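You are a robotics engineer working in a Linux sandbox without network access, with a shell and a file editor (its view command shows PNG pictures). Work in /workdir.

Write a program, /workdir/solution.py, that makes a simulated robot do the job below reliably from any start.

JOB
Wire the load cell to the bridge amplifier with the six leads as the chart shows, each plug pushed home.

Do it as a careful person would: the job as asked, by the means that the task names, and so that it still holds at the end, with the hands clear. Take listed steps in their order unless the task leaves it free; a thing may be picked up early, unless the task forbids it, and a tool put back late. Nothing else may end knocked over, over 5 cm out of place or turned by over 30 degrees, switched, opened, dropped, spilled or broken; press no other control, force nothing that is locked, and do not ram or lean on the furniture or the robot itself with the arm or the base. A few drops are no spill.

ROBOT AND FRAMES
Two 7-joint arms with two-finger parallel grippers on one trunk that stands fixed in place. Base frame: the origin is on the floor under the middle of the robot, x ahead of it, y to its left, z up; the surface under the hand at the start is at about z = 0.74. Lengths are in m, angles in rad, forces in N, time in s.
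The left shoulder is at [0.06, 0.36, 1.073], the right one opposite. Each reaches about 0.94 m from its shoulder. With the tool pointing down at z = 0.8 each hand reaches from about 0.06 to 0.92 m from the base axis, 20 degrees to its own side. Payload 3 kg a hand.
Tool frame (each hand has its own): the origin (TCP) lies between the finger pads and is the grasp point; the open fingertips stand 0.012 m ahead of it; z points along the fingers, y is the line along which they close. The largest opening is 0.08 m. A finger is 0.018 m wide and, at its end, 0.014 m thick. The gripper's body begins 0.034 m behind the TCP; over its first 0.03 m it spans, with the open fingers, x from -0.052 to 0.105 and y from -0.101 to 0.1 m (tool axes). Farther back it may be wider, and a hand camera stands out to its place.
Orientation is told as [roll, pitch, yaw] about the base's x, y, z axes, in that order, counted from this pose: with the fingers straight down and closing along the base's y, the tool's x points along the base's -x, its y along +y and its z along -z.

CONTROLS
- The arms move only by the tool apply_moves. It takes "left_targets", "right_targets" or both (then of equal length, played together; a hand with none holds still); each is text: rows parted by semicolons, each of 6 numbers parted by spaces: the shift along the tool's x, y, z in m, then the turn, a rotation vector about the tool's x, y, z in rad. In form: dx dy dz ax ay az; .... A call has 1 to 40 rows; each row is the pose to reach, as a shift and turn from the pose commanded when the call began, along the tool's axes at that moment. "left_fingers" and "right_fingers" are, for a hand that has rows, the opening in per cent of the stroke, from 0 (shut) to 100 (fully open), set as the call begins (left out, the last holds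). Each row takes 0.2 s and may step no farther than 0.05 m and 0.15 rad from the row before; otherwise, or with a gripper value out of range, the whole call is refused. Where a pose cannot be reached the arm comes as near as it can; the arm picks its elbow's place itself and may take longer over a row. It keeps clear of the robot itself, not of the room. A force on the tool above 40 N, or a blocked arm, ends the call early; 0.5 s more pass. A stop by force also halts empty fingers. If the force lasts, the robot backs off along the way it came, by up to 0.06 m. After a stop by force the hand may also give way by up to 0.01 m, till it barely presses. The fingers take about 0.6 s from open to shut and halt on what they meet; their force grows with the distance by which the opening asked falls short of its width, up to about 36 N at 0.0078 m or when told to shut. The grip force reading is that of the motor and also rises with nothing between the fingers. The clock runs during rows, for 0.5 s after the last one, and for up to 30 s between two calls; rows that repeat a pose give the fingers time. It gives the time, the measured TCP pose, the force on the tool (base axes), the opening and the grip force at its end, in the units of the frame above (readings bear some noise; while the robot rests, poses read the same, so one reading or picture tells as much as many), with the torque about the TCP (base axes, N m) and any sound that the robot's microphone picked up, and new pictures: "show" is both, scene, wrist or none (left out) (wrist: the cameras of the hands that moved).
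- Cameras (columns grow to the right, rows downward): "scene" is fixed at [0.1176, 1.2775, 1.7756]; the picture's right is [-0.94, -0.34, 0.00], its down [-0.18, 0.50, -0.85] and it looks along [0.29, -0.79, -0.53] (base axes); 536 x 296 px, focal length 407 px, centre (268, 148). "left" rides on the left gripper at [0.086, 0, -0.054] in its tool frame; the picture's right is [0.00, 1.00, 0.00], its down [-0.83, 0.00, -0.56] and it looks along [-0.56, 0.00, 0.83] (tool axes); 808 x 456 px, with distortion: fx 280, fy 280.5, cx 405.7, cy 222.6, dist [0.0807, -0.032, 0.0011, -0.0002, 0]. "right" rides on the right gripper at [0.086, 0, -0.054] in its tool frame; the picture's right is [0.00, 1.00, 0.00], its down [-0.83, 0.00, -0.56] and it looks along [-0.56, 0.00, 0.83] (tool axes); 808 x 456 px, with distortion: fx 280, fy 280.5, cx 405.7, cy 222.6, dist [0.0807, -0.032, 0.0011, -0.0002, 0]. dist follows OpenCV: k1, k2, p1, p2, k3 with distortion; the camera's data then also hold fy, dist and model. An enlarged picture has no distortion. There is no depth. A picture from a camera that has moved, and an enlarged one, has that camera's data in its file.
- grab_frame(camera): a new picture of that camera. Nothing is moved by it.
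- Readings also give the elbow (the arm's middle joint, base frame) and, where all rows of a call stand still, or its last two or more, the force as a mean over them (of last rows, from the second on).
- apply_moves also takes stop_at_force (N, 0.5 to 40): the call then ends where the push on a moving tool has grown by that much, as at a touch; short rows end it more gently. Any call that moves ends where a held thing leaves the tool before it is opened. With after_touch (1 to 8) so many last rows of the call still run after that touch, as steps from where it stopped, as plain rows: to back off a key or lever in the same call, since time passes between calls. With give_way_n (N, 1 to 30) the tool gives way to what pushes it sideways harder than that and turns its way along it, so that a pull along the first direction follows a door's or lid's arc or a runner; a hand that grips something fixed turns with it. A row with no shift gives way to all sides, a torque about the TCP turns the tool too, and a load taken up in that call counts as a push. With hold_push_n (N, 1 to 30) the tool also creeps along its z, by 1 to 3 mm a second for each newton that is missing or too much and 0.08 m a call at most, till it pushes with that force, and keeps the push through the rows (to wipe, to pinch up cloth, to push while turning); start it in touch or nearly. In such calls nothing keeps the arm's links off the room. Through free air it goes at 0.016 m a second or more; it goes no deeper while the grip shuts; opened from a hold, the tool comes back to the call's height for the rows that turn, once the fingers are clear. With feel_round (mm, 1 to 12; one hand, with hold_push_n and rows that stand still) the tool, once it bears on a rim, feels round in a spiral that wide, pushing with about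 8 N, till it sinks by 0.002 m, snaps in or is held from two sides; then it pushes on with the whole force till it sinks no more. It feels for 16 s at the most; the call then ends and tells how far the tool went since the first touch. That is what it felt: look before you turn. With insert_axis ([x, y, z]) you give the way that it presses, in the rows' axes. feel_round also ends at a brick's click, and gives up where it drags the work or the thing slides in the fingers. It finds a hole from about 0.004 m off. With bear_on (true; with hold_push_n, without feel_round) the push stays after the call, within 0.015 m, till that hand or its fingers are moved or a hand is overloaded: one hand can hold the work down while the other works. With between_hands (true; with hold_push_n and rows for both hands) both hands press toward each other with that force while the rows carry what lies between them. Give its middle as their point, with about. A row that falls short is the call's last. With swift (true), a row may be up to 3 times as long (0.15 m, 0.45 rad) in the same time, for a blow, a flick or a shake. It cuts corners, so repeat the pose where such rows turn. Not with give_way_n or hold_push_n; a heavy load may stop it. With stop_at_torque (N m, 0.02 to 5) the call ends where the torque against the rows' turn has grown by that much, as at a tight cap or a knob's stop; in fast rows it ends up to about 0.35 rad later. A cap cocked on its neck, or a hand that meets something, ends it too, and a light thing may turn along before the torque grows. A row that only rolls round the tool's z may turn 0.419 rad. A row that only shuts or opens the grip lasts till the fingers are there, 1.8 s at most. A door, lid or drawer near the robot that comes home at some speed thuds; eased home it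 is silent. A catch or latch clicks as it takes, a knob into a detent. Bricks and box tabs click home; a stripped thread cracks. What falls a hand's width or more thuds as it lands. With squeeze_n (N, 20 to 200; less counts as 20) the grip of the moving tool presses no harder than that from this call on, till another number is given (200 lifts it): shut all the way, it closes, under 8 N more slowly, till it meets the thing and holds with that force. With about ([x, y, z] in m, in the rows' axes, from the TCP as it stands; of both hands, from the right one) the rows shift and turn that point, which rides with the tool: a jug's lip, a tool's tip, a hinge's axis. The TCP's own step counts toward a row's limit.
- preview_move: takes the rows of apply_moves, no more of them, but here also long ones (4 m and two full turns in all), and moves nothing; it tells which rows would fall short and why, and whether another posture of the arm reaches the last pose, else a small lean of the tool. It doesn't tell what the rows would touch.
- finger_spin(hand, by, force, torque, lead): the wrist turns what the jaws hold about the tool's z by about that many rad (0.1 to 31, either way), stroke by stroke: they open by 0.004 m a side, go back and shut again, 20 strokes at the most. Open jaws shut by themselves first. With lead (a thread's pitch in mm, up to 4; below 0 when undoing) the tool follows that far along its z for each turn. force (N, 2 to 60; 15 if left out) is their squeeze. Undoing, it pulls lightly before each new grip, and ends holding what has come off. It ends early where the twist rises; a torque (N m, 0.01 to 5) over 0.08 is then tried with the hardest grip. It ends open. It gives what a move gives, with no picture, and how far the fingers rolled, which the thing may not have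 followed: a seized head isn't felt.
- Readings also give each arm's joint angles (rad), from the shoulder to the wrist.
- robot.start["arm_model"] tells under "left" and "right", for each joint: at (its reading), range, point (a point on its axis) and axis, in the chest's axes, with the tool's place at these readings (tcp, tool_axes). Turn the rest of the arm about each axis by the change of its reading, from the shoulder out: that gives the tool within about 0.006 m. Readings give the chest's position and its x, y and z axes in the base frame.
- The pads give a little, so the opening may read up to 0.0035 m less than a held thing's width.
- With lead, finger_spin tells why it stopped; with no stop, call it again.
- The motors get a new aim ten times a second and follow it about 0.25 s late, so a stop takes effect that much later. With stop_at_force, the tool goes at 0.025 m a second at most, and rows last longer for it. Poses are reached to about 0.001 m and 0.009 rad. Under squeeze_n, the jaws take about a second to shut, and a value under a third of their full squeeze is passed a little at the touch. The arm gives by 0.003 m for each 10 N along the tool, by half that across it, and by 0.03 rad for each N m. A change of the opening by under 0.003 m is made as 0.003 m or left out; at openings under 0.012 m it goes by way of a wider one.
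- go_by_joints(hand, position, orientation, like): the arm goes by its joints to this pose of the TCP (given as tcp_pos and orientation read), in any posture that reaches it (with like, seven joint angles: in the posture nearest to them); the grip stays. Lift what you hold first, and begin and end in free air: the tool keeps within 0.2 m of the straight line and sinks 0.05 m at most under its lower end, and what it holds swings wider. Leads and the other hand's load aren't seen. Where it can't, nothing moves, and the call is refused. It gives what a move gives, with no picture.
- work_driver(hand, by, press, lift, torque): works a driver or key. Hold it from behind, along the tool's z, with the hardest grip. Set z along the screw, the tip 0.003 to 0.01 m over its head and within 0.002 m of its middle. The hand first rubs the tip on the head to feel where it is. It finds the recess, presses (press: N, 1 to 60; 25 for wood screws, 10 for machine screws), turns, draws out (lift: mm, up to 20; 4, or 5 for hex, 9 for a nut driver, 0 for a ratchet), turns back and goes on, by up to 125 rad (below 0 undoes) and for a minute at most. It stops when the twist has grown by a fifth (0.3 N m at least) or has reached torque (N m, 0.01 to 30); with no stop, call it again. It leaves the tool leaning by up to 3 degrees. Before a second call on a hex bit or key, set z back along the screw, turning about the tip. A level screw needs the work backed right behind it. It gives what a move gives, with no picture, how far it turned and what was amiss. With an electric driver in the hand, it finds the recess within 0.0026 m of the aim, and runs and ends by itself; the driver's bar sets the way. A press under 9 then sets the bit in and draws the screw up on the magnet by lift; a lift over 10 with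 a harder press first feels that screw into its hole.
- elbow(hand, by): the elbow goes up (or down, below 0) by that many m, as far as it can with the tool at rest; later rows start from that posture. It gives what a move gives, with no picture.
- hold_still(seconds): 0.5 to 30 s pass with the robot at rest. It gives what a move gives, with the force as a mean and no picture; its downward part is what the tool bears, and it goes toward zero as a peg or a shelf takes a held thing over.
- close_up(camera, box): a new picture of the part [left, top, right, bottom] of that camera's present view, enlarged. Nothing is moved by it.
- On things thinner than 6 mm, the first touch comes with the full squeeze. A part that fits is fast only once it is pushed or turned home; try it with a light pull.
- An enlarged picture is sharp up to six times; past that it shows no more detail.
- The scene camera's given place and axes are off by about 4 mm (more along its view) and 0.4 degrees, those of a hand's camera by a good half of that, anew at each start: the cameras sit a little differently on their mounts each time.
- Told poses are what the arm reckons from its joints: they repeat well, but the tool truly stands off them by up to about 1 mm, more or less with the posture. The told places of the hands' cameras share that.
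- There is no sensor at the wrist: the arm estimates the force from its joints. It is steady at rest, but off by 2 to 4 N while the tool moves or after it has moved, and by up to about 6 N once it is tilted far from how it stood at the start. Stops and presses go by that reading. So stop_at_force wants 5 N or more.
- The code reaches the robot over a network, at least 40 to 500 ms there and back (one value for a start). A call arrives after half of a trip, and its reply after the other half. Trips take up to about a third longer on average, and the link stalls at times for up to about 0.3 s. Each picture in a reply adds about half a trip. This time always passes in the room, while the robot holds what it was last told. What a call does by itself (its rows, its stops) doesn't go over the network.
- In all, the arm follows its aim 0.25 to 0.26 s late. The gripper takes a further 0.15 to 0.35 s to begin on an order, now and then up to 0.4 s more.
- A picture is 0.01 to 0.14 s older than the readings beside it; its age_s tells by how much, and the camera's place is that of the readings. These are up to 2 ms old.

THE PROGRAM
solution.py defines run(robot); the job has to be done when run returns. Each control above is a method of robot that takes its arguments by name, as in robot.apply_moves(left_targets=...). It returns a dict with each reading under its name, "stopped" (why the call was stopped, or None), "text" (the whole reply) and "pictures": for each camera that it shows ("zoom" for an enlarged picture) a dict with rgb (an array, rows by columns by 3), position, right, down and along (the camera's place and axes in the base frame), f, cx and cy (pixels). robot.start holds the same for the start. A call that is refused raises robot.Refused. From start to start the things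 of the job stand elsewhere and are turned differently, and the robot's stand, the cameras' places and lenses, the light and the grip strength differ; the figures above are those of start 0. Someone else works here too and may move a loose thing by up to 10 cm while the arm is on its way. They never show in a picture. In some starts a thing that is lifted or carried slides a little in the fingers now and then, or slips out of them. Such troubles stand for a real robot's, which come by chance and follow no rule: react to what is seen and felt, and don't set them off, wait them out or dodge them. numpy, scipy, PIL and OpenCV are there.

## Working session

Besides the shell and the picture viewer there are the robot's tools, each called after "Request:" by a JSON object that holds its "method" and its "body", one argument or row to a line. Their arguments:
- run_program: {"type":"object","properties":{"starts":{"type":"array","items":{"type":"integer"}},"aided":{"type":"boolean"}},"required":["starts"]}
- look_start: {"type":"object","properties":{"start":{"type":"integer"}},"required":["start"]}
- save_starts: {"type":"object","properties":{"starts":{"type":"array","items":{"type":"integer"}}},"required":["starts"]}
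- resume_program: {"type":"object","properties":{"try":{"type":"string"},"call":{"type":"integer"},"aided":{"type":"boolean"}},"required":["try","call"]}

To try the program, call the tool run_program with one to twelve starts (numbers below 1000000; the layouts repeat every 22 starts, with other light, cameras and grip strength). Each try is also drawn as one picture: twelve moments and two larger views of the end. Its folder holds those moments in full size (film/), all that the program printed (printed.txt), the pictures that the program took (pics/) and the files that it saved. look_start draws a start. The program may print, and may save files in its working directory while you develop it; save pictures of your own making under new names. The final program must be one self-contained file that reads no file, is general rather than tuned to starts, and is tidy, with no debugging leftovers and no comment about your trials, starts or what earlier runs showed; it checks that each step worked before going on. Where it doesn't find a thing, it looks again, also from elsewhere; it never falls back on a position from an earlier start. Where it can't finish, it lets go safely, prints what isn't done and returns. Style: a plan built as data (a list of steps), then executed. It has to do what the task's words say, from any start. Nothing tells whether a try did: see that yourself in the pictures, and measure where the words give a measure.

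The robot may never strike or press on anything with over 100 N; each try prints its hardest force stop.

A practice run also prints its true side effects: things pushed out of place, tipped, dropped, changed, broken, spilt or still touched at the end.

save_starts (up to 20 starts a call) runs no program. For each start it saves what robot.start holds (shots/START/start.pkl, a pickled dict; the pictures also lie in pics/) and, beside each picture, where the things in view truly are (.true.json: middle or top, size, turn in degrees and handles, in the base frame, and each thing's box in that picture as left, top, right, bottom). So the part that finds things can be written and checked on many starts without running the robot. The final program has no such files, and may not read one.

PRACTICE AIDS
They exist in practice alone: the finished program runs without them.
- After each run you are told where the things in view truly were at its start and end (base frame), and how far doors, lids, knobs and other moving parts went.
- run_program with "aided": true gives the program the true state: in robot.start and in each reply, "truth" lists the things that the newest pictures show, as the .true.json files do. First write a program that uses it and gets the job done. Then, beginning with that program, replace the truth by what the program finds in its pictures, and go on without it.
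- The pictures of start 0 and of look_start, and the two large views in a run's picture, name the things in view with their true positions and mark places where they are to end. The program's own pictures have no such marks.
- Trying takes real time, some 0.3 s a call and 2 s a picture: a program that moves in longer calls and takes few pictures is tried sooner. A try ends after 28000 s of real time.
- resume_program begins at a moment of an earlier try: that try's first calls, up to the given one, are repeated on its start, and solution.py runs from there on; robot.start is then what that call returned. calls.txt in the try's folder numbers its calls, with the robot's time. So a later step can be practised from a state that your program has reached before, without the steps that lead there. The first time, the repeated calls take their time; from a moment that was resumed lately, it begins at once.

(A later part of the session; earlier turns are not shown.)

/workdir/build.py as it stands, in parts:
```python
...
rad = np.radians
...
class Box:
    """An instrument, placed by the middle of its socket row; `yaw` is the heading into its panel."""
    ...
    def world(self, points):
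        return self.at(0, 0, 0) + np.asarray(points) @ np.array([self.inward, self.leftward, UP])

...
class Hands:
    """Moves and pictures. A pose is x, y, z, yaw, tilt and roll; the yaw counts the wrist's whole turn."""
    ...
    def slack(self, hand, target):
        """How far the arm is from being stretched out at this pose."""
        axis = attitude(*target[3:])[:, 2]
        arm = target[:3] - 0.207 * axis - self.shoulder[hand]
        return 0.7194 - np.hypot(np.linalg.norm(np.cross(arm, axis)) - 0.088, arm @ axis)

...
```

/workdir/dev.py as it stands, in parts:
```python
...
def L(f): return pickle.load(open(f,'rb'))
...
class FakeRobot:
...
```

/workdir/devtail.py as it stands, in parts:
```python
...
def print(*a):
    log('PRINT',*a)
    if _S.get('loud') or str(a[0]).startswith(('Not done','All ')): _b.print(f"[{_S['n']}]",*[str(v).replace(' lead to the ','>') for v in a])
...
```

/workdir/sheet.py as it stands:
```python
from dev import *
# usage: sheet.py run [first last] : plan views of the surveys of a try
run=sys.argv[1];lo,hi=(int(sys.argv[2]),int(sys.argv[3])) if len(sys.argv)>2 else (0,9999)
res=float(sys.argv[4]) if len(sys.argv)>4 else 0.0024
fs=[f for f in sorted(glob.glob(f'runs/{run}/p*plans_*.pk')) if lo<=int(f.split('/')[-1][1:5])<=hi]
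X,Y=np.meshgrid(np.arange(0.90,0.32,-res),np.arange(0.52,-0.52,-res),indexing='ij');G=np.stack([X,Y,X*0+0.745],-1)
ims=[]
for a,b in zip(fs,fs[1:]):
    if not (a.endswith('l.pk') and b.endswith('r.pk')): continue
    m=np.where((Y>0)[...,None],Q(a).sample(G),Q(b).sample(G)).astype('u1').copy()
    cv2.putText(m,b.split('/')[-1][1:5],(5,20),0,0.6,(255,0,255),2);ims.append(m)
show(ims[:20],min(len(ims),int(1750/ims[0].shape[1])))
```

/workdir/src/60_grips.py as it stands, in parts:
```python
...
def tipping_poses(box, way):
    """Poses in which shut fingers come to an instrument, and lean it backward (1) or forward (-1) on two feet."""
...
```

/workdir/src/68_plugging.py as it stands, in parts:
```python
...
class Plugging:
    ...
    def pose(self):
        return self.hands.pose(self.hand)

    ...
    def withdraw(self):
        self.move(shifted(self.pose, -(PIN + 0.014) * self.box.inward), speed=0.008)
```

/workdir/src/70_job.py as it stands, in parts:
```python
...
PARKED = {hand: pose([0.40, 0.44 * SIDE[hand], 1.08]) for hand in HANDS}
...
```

```bash
cd /workdir && cat > jt.py <<'E'
import sys,re
# usage: jt.py run hand first last
run,hand,a,b=sys.argv[1],sys.argv[2],int(sys.argv[3]),int(sys.argv[4])
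for l in open(f'/workdir/runs/{run}/joints.txt'):
    n=int(l.split()[0])
    if a<=n<=b:
        le,ri=l.split(' right ');t=le.split(' left ')[1] if hand[0]=='l' else ri
        if len(hand)==1: t=re.sub(r' e\[.*?\] q\[.*?\]','',t)
        print(n,t.strip().replace(', ',' '))
E
python jt.py 029_start1 r 461 467; python jt.py 029_start10 r 564 570; echo; python jt.py 029_start2 right 117 122; grep "^\[12[01] " runs/029_start2/log.txt; python jt.py 029_start16 right 392 397;grep -E "^\[(39[56]|46[45]) " runs/029_start16/log.txt;  python jt.py 029_start16 right 470 476; head -30 runs/029_start13/log.txt | cut -c1-200
```

```text
461 [0.7461 -0.1631 0.7923] [0.0 -0.522 0.267] f[-17.9 -4.8 -0.5] w0.0106
462 [0.7449 -0.1639 0.7925] [0.002 -0.543 0.269] f[12.6 3.0 -7.7] w0.0106
463 [0.7246 -0.1697 0.793] [0.0 -0.536 0.269] f[12.5 2.7 -7.7] w0.0106
464 [0.7092 -0.1713 0.8306] [0.002 -0.424 0.271] f[4.1 3.0 -12.6] w0.0106
466 [0.4304 -0.0466 0.8845] [-0.005 -0.429 1.304] f[3.6 1.0 0.3] w0.0106
467 [0.4316 -0.047 0.8694] [-0.009 -0.435 1.307] f[2.4 2.2 -11.6] w0.011
564 [0.7375 -0.1828 0.7914] [-0.007 -0.517 0.044] f[-15.7 2.2 0.4] w0.0107
565 [0.7354 -0.1827 0.7918] [-0.005 -0.534 0.044] f[16.1 5.1 -7.5] w0.0107
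566 [0.7104 -0.1843 0.7928] [0.002 -0.541 0.028] f[14.6 1.7 -4.7] w0.0105
567 [0.6937 -0.1849 0.8288] [-0.002 -0.428 0.028] f[6.4 -0.2 -12.6] w0.0107
569 [0.4775 -0.0724 0.8843] [0.012 -0.438 -1.311] f[7.1 -1.2 -3.7] w0.0105
570 [0.4795 -0.0705 0.8809] [0.012 -0.438 -1.313] f[0.1 -2.3 -6.4] w0.0108

117 [0.3992 -0.4397 1.0807] [-0.002 0.0 -0.009] e[-0.051 -0.6041 1.2601] q[0.902 -1.107 -0.897 2.58 -0.778 1.491 0.48] f[-1.6 -1.3 -3.5] w0.0798
118 [0.5908 -0.2185 1.0692] [0.002 0.353 0.009] e[0.25 -0.453 1.3218] q[2.295 -0.604 -1.808 1.723 -0.408 1.604 0.585] f[-0.6 -1.6 -2.4] w0.0798
121 [0.6021 -0.0731 0.9202] [0.0 -0.269 -0.969] e[0.2869 -0.357 1.3081] q[2.859 -0.588 -2.218 1.927 -0.885 1.031 2.068] f[-0.5 -0.4 -2.5] w0.0202
122 [0.4 -0.4402 1.0805] [-0.002 -0.005 0.0] e[-0.048 -0.6109 1.252] q[0.923 -1.136 -0.908 2.58 -0.801 1.508 0.489] f[-0.3 -0.1 -0.8] w0.0202
[120 162s] green [<green 0.602,-0.030 -70d s0.70>]
[120 162s] direct amplifier <right 0.599,-0.021 -70d/25 cost 0.80 tail 0.00 > 
[121 166s] PRINT the right arm fell short
392 [0.3989 -0.4397 1.0816] [-0.002 -0.002 -0.003] e[-0.0572 -0.59 1.273] q[0.853 -1.063 -0.871 2.587 -0.742 1.45 0.438] f[-0.4 0.2 -1.4] w0.0795
393 [0.5924 -0.2202 1.0684] [-0.002 0.349 -0.002] e[0.2461 -0.446 1.3271] q[2.309 -0.567 -1.845 1.728 -0.377 1.585 0.565] f[1.3 -1.1 0.9] w0.0795
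396 [0.5159 0.0152 0.9156] [-0.002 -0.288 -0.648] e[0.2971 -0.351 1.2981] q[2.857 -0.677 -1.995 2.023 -1.079 1.084 2.079] f[-0.9 -0.3 -2.6] w0.0257
397 [0.593 -0.2199 1.0691] [0.002 0.349 0.005] e[0.2751 -0.4961 1.2771] q[2.25 -0.855 -1.616 1.696 -0.625 1.71 0.742] f[0.0 -0.2 0.6] w0.0799
[395 674s] white [<white 0.493,0.072 -66d s0.72>]
[395 674s] direct amplifier <right 0.489,0.080 -46d/25 cost 1.48 tail 0.00 > 
[396 680s] PRINT the right arm fell short
[464 786s] blue [<blue 0.458,0.043 102d s0.75>]
[464 786s] direct cell <right 0.460,0.035 102d/25 cost 0.00 tail 0.00 > 
470 [0.6098 0.1258 0.8796] [0.006 -0.436 0.522] e[0.3852 -0.369 1.0439] q[2.857 -1.665 -1.56 1.696 -2.005 1.318 0.927] f[-1.9 -1.2 -2.1] w0.0109
471 [0.4519 -0.0127 0.8804] [-0.005 -0.431 1.313] e[0.325 -0.5481 1.107] q[2.271 -1.429 -1.703 2.393 -1.677 0.956 0.244] f[-1.1 -0.9 -1.1] w0.0109
472 [0.4519 -0.0114 0.7696] [0.0 -0.436 1.309] e[0.3411 -0.5259 1.074] q[2.374 -1.466 -1.969 2.288 -1.894 0.78 0.3] f[-1.0 -1.1 0.8] w0.0109
473 [0.4524 -0.0113 0.7584] [0.0 -0.436 1.309] e[0.343 -0.523 1.068] q[2.384 -1.478 -1.991 2.272 -1.916 0.77 0.304] f[-0.3 -1.2 -0.6] w0.0109
474 [0.4524 -0.0114 0.7585] [0.0 -0.436 1.309] e[0.3429 -0.5239 1.0679] q[2.384 -1.478 -1.991 2.272 -1.916 0.77 0.304] f[-0.3 -1.2 -0.5] w0.0198
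475 [0.4525 -0.0123 0.7982] [0.0 -0.436 1.309] e[0.3379 -0.531 1.091] q[2.351 -1.426 -1.913 2.323 -1.829 0.801 0.291] f[-1.8 -0.7 -1.6] w0.0198
476 [0.4 -0.4396 1.0788] [0.002 0.006 0.0] e[-0.019 -0.6511 1.1981] q[1.08 -1.316 -0.96 2.553 -0.916 1.672 0.606] f[0.2 -2.1 -1.2] w0.0198
[21 22s] draw out [<red 0.719,0.316 117d s0.76>, <red 0.759,0.338 117d s0.75>] <left 0.719,0.316 -63d/0 cost 1.00 tail 0.00 back> [ 0.3669  0.1875  0.7732 -1.0922  0.      0.    ] [0.0678 0.106  0.006
[31 50s]    ! stopped in row 2 (left hand): the force on the tool changed by as much as was asked; the commanded pose now lies on the row's line, as far along as the tool got []
[31 50s] drawn False [ 0.289   0.1013  0.0009  0.0012 -0.      0.    ] [ 2.  -1.4  0. ] [-14.   -5.    0.4]
[34 60s]    ! stopped in row 6 (left hand): the force on the tool changed by as much as was asked; the commanded pose now lies on the row's line, as far along as the tool got []
[39 66s] box cell [0.0023 0.0025 0.0001] -1.2492
[48 75s] draw out [<red 0.654,0.284 131d s0.81>, <red 0.758,0.338 117d s0.76>] <left 0.758,0.338 -63d/0 cost 1.00 tail 0.00 back> [ 0.3725 -0.0281  0.7732 -1.1072  0.      0.    ] [0.0483 0.1017 0.006
[58 106s]    ! stopped in row 3 (left hand): the force on the tool changed by as much as was asked; the commanded pose now lies on the row's line, as far along as the tool got []
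[58 106s] drawn False [0.306  0.284  0.0015 0.0062 0.005  0.009 ] [ 3.3 -1.5 -1.6] [-13.8  -5.5   1.1]
[61 117s]    ! stopped in row 8 (left hand): the force on the tool changed by as much as was asked; the commanded pose now lies on the row's line, as far along as the tool got []
[66 123s] box cell [ 0.002  -0.0022  0.0002] 1.0841
[78 134s] green [<green 0.683,0.010 68d s0.67>, <green 0.724,-0.005 73d s0.64>]
[78 134s] direct cell <left 0.680,0.001 48d/25 cost 0.91 tail 0.00 > 
[83 145s] landing <green 0.620,0.012 -75d s0.06>
[90 156s] lie [ 4.2  0.2 -0.3  3.7] 0.7579
[100 168s]   push 11.1:1 9.9:4 8.7:6 6.2:5 5.2:8 4.6:10 3.8:12 3.5:13 2.4:14 NO [-14.3   2.3  -2. ] 0.0003
[102 171s]    ! stopped in row 5 (left hand): the held thing left the tool; the commanded pose is now the measured one []
[105 172s] lie [-0.5  0.2 -1.7  6.1] 0.3008
[109 179s]   push 12.3:7 11.1:9 10.8:12 NO [-12.1   0.7   8. ] -0.0015
[114 183s] lie [-0.8 -0.1 -0.7  1.3] 0.288
[116 188s]   push 14.9:12 NO [-11.7  -1.7   5.9] -0.0037
[121 193s] lie [-1.  -0.  -1.8  5.6] 0.3368
[124 198s]   push 13.2:6 12.9:14 NO [-13.5  -0.4   6.1] -0.002
[126 201s] landing <green 0.620,0.012 75d s0.06>
[131 211s] PRINT the green plug did not go home
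[156 265s] green [<green 0.599,-0.023 -86d s0.81>, <green 0.739,0.038 -13d s0.41>]
[156 265s] direct cell <left 0.598,-0.014 -86d/25 cost 0.00 tail 0.00 > twisted
[161 276s] landing <green 0.560,0.024 75d s0.06>
[168 289s] lie [-1.   0.2  0.3 15.5] 0.67
[168 289s] landing <green 0.596,0.024 0d s0.06>
[171 296s]    ! stopped in row 6 (left hand): the force on the tool changed by as much as was asked; the commanded pose now lies on the row's line, as far along as the tool got []
```

```bash
cd /workdir
python jt.py 029_start13 l 27 36;python jt.py 029_start13 r 28 32; python jt.py 029_start13 l 54 58; python sheet.py 029_start13 10 80 0.002; python - <<'E'
import re,glob,numpy as np
for f in sorted(glob.glob('/workdir/runs/029*/joints.txt')):
    out=[];prev=[0,0]
    for l in open(f):
        n=int(l.split()[0]);qs=[eval(x) for x in re.findall(r'q(\[.*?\])',l)];ps=[eval(x) for x in re.findall(r'(?:left|right) (\[.*?\])',l)]
        for k in (0,1):
            t=abs(qs[k][2])>1.2
            if t and not prev[k] and n<700: out.append(f"{n}{'lr'[k]}({ps[k][0]:.2f},{ps[k][1]:.2f},{ps[k][2]:.2f})")
            prev[k]=t
    print(f.split('/')[-2],*out[:7])
E
```

```text
27 [0.7182 0.3161 0.7724] [0.003 0.005 -1.093] f[0.5 0.8 -0.6] w0.0105
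28 [0.7181 0.316 0.7727] [0.003 0.005 -1.091] f[1.2 1.0 0.7] w0.0105
29 [0.7181 0.3159 0.7728] [0.003 0.005 -1.093] f[1.2 0.8 0.7] w0.0105
30 [0.7181 0.3158 0.7733] [0.005 0.005 -1.091] f[1.4 0.1 0.6] w0.0105
31 [0.6559 0.2888 0.7741] [0.0 0.0 -1.091] f[2.0 -1.4 0.0] w0.0105
32 [0.6563 0.289 0.7738] [0.0 0.0 -1.089] f[2.6 -1.5 -0.3] w0.0105
33 [0.6563 0.2889 0.7737] [0.0 0.0 -1.091] f[3.6 -2.6 1.1] w0.0105
34 [0.6571 0.2894 0.764] [0.0 0.002 -1.091] f[1.2 0.7 0.8] w0.0105
35 [0.6561 0.2896 0.7641] [0.0 0.002 -1.091] f[0.8 0.6 0.4] w0.0206
36 [0.6566 0.2893 0.8038] [0.0 0.0 -1.091] f[0.3 0.9 -0.8] w0.0206
28 [0.7745 0.0616 0.8952] [0.0 -0.784 0.208] f[-1.4 -0.4 1.1] w0.0
29 [0.775 0.062 0.848] [0.0 -0.785 0.207] f[-1.2 -0.6 1.9] w0.0
30 [0.805 0.0634 0.8576] [0.0 -0.778 0.213] f[-13.4 -4.2 0.3] w0.0
31 [0.801 0.0636 0.8563] [0.0 -0.775 0.21] f[-14.0 -5.0 0.4] w0.0
32 [0.7786 0.0621 0.8478] [0.002 -0.789 0.21] f[0.0 -0.4 1.6] w0.0
54 [0.7579 0.3387 0.7731] [0.0 0.0 -1.108] f[1.5 0.6 -1.2] w0.0105
55 [0.7579 0.3385 0.7735] [0.0 0.0 -1.106] f[1.4 -0.4 0.3] w0.0105
56 [0.7579 0.3382 0.7736] [0.0 0.0 -1.106] f[1.1 -0.4 0.7] w0.0105
57 [0.7576 0.3381 0.774] [0.0 0.0 -1.106] f[0.9 -0.1 0.7] w0.0105
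58 [0.6785 0.2559 0.7747] [0.009 -0.005 -1.101] f[3.3 -1.5 -1.6] w0.0107
029_start1 37l(0.62,0.17,0.92) 40l(0.62,0.17,0.92) 46l(0.71,0.34,1.01) 52l(0.51,0.28,1.03) 58l(0.59,0.22,1.07) 64l(0.59,0.22,1.07) 144l(0.59,0.22,1.07)
029_start10 34r(0.51,-0.06,1.26) 92r(0.51,-0.11,0.88) 119r(0.54,-0.05,1.26) 147r(0.59,-0.22,1.07) 177r(0.59,-0.22,1.07) 293l(0.62,0.17,0.92) 296l(0.62,0.17,0.92)
029_start13 133l(0.62,0.17,0.92) 133r(0.62,-0.17,0.92) 136l(0.62,0.17,0.92) 142l(0.59,0.22,1.07) 145r(0.50,-0.28,1.03) 148l(0.50,0.28,1.04) 148r(0.51,-0.28,1.03)
029_start16 124r(0.48,0.05,1.11) 206r(0.51,-0.05,1.26) 323r(0.57,-0.22,0.88) 328r(0.40,-0.44,1.08) 384r(0.62,-0.17,0.92) 387r(0.62,-0.17,0.92) 393r(0.59,-0.22,1.07)
029_start2 109r(0.62,-0.17,0.92) 112r(0.62,-0.17,0.92) 118r(0.59,-0.22,1.07) 123r(0.62,-0.17,0.92) 126r(0.62,-0.17,0.92) 132r(0.59,-0.22,1.07) 137l(0.62,0.17,0.92)
029_start20 313r(0.59,-0.22,1.07) 410r(0.51,-0.11,0.88) 415r(0.40,-0.44,1.08) 492r(0.40,-0.44,1.08) 494l(0.62,0.17,0.92) 497l(0.62,0.17,0.92) 593r(0.51,-0.11,0.88)
029_start21 123r(0.62,-0.17,0.92) 126r(0.62,-0.17,0.92) 132r(0.59,-0.22,1.07) 138r(0.50,-0.28,1.03) 144r(0.71,-0.34,1.01) 154l(0.62,0.17,0.92) 154r(0.62,-0.17,0.92)
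029_start5 79r(0.50,-0.28,1.03) 82r(0.50,-0.28,1.03) 167r(0.59,-0.22,1.07) 173r(0.50,0.09,0.88) 204r(0.60,-0.22,1.26) 229r(0.49,-0.22,0.88) 416r(0.61,-0.11,1.26)
029_start6 131r(0.64,-0.17,1.26) 214r(0.58,-0.20,0.88) 219r(0.40,-0.44,1.08) 282r(0.40,-0.44,1.08) 301r(0.66,-0.23,1.26) 382r(0.66,-0.23,1.26) 397r(0.59,-0.22,1.07)
029_start9 33r(0.40,-0.44,1.08) 43r(0.50,-0.28,1.03) 305r(0.40,-0.44,1.08) 425l(0.62,0.17,0.92) 425r(0.62,-0.17,0.92) 428r(0.62,-0.17,0.92) 434r(0.58,-0.22,0.94)
```

View /workdir/view/a.png

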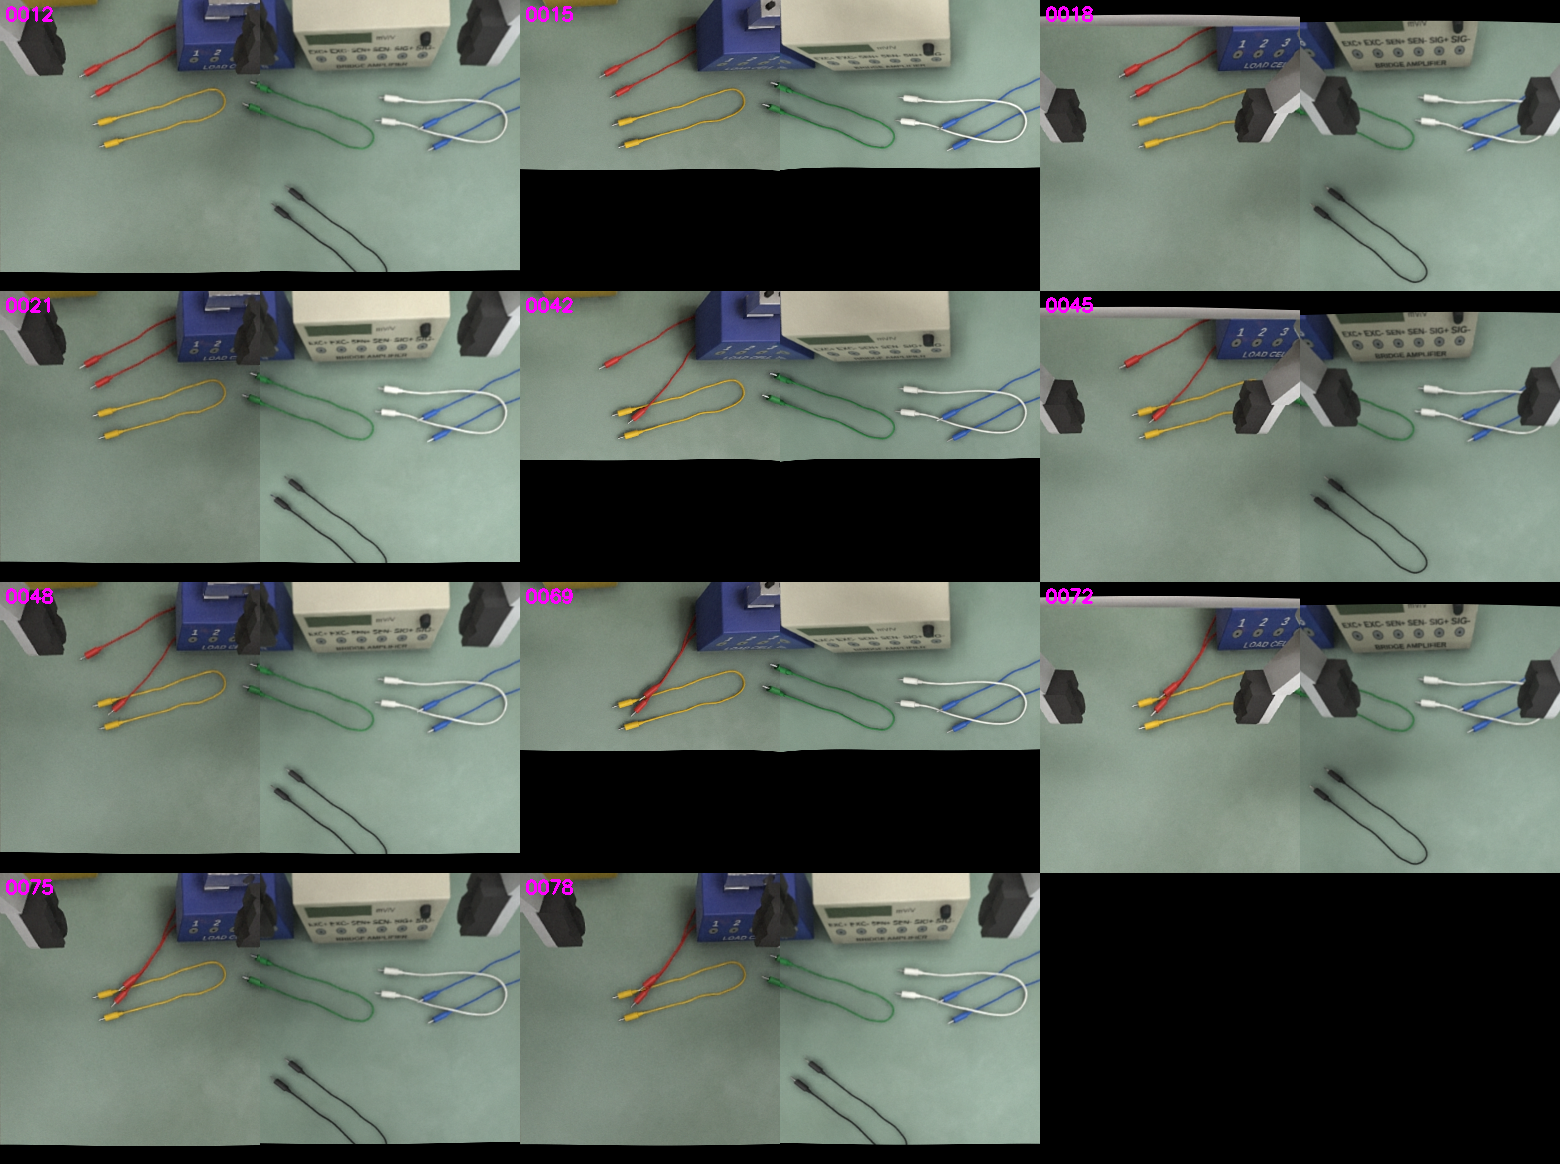

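View /workdir/start0/pics/000_scene.png

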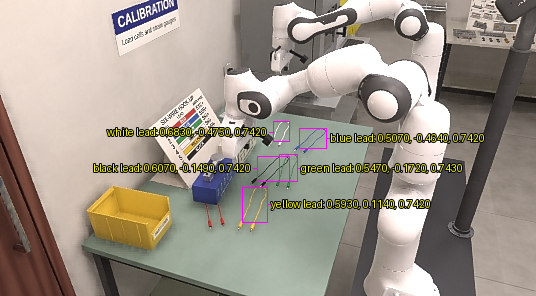

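```bash
cd /workdir && cat > /tmp/a.py <<'E'
from dev import *
B=L('/workdir/sv/boxes.pkl')
for i in (0,3,7,11,13,16,19,20,21):
    b=Box('cell',*B[i,'cell']);h=Hands(FakeRobot(i))
    o=[min(h.slack('right',t) for t in tipping_poses(b,w)) for w in (1,-1)]
    alt=[h.slack('right',pose(b.world([0.082,y,0.112]),b.yaw+rad(yw),rad(t))) for y,yw,t in ((0.004,15,28),(0.004,25,28),(0.004,25,35),(0.004,25,40))]
    print(i,b.middle.round(3),np.degrees(b.yaw).round(),np.round(o,3),np.round(alt,3))
E
python /tmp/a.py; grep -h -A4 "draw out" runs/029_start{5,9,16,20,21}/log.txt | grep -E "draw|PRINT" | cut -c1-250;  grep -E "^\[(25[0-9]|2[6-9].|3[0-2].) " runs/029_start5/log.txt | cut -c1-160; python sheet.py 029_start5 245 330 0.0017
```

```text
0 [0.743 0.062 0.781] 5.0 [0.061 0.008] [0.01  0.011 0.024 0.031]
3 [0.74  0.042 0.781] 12.0 [0.074 0.019] [0.021 0.02  0.033 0.04 ]
7 [0.749 0.113 0.781] -2.0 [ 0.026 -0.023] [-0.019 -0.016 -0.003  0.004]
11 [0.796 0.059 0.781] -3.0 [ 0.016 -0.035] [-0.032 -0.03  -0.017 -0.01 ]
13 [0.761 0.049 0.781] 2.0 [ 0.052 -0.   ] [0.002 0.004 0.017 0.024]
16 [0.734 0.109 0.78 ] 1.0 [ 0.041 -0.009] [-0.006 -0.003  0.01   0.016]
19 [ 0.736 -0.002  0.782] -1.0 [0.097 0.045] [0.048 0.049 0.062 0.069]
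20 [0.802 0.061 0.78 ] 1.0 [ 0.011 -0.042] [-0.039 -0.038 -0.025 -0.018]
21 [ 0.726 -0.005  0.779] 12.0 [0.108 0.053] [0.054 0.053 0.066 0.073]
[21 23s] draw out [<red 0.795,0.346 94d s0.71>, <red 0.842,0.352 93d s0.69>] <left 0.797,0.278 -100d/10 cost 2.30 tail 0.07 back> [ 0.4366  0.4602  0.7746 -1.7442  0.1745  0.    ] [0.0328 0.1004 0.006 ] [0.016861490779198185, -0.03501479920615358]
[31 66s] drawn True [ 0.0004 -0.      0.0002  0.0008 -0.0035  0.003 ] [-1.4  0.   0.6] [-8.7 -4.7 -2.9]
[57 104s] draw out [<green 0.696,0.018 116d s0.73>, <green 0.738,0.037 116d s0.70>] <left 0.696,0.018 -64d/25 cost 1.00 tail 0.00 back> [ 0.441   0.3336  0.7759 -1.1222  0.4363  0.    ] [-0.001   0.0669  0.006 ] [0.15309545068443464]
[67 147s] drawn True [-0.0006 -0.0003  0.0012  0.0003 -0.0053  0.0045] [ 0.4 -0.7  1.5] [-8.4 -0.3  0.9]
[21 18s] draw out [<green 0.640,-0.023 108d s0.78>, <green 0.684,-0.010 108d s0.78>] <left 0.640,-0.023 -72d/0 cost 1.00 tail 0.00 back> [ 0.4197  0.3163  0.7732 -1.2517  0.      0.    ] [ 0.0078 -0.0048  0.006 ] [0.22622282500777624]
[31 57s] drawn True [-0.0011 -0.0003 -0.0007 -0.0003 -0.002  -0.002 ] [-0.7 -0.3  0.8] [-5.8 -0.5  2.2]
[21 24s] draw out [<red 0.758,0.421 81d s0.66>, <red 0.803,0.412 83d s0.62>] <left 0.737,0.323 -98d/10 cost 2.00 tail 0.10 back> [ 0.3918  0.4992  0.7746 -1.7161  0.1745  0.    ] [0.0203 0.1189 0.006 ] [0.04128358250744357, -0.008948907499457981]
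[31 68s] drawn True [-0.0008 -0.0004 -0.0008  0.0006  0.0015  0.003 ] [-0.8  0.  -1.2] [-13.6  -1.9  -6.3]
[21 26s] draw out [<red 0.669,0.181 126d s0.75>, <red 0.707,0.208 125d s0.73>] <left 0.669,0.181 -54d/0 cost 1.00 tail 0.00 back> [ 0.3952  0.4887  0.7732 -0.9422  0.      0.    ] [-0.0031 -0.0215  0.006 ] [0.011149415597120571, -0.04158557611631197]
[31 70s] drawn True [-0.0009 -0.0012  0.0005 -0.0008 -0.004   0.003 ] [ 0.7 -1.   0.1] [-12.1  -1.5  -1.1]
[21 18s] draw out [<red 0.743,0.212 98d s0.70>, <red 0.788,0.220 97d s0.65>] <left 0.743,0.212 -82d/0 cost 1.00 tail 0.00 back> [ 0.4143  0.4108  0.7732 -1.4263  0.      0.    ] [0.0694 0.019  0.006 ] [0.052689881995751864, 0.1084012216411343]
[31 59s] drawn True [-0.0003 -0.0002  0.0011  0.0043 -0.      0.002 ] [-0.2  0.9  0. ] [ 9.4  4.  -1.2]
[253 435s] blue [<blue 0.578,-0.356 168d s0.70>, <blue 0.578,-0.329 162d s0.67>]
[253 435s] relocate <right 0.595,-0.361 -13d/10 cost 4.23 tail 0.05 back>
[259 447s] PRINT the fingers did not close on the blue lead alone
[266 458s] blue [<blue 0.575,-0.357 170d s0.69>, <blue 0.577,-0.329 166d s0.68>]
[266 458s] relocate <right 0.601,-0.363 -12d/10 cost 3.27 tail 0.13 >
[271 468s] landing <blue 0.560,-0.192 75d s0.06>
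[274 478s]    ! stopped in row 5 (right hand): the force on the tool changed by as much as was asked; the commanded pose now lies on the row's line, as far alon
[279 484s] blue [<blue 0.548,-0.315 -109d s0.69>, <blue 0.528,-0.312 -127d s0.66>]
[279 484s] relocate <right 0.561,-0.270 60d/10 cost 1.74 tail 0.05 back>
[284 494s] landing <blue 0.548,-0.192 0d s0.06>
[292 513s] blue [<blue 0.550,-0.210 -14d s0.70>, <blue 0.548,-0.184 15d s0.66>]
[292 513s] relocate <left 0.508,-0.192 -2d/10 cost 1.70 tail 0.04 >
[297 524s] landing <blue 0.536,-0.132 0d s0.06>
[311 544s] blue [<blue 0.539,-0.146 -17d s0.46>, <blue 0.489,-0.131 8d s0.40>]
[311 544s] direct cell <left 0.481,-0.133 8d/25 cost 0.00 tail 0.00 > 
[313 550s] PRINT the blue lead is not where it was seen
[326 569s] blue [<blue 0.540,-0.146 -19d s0.44>, <blue 0.441,-0.130 13d s0.41>]
[326 569s] direct cell <left 0.432,-0.132 13d/25 cost 0.00 tail 0.00 > 
[328 575s] PRINT the blue lead is not where it was seen
```

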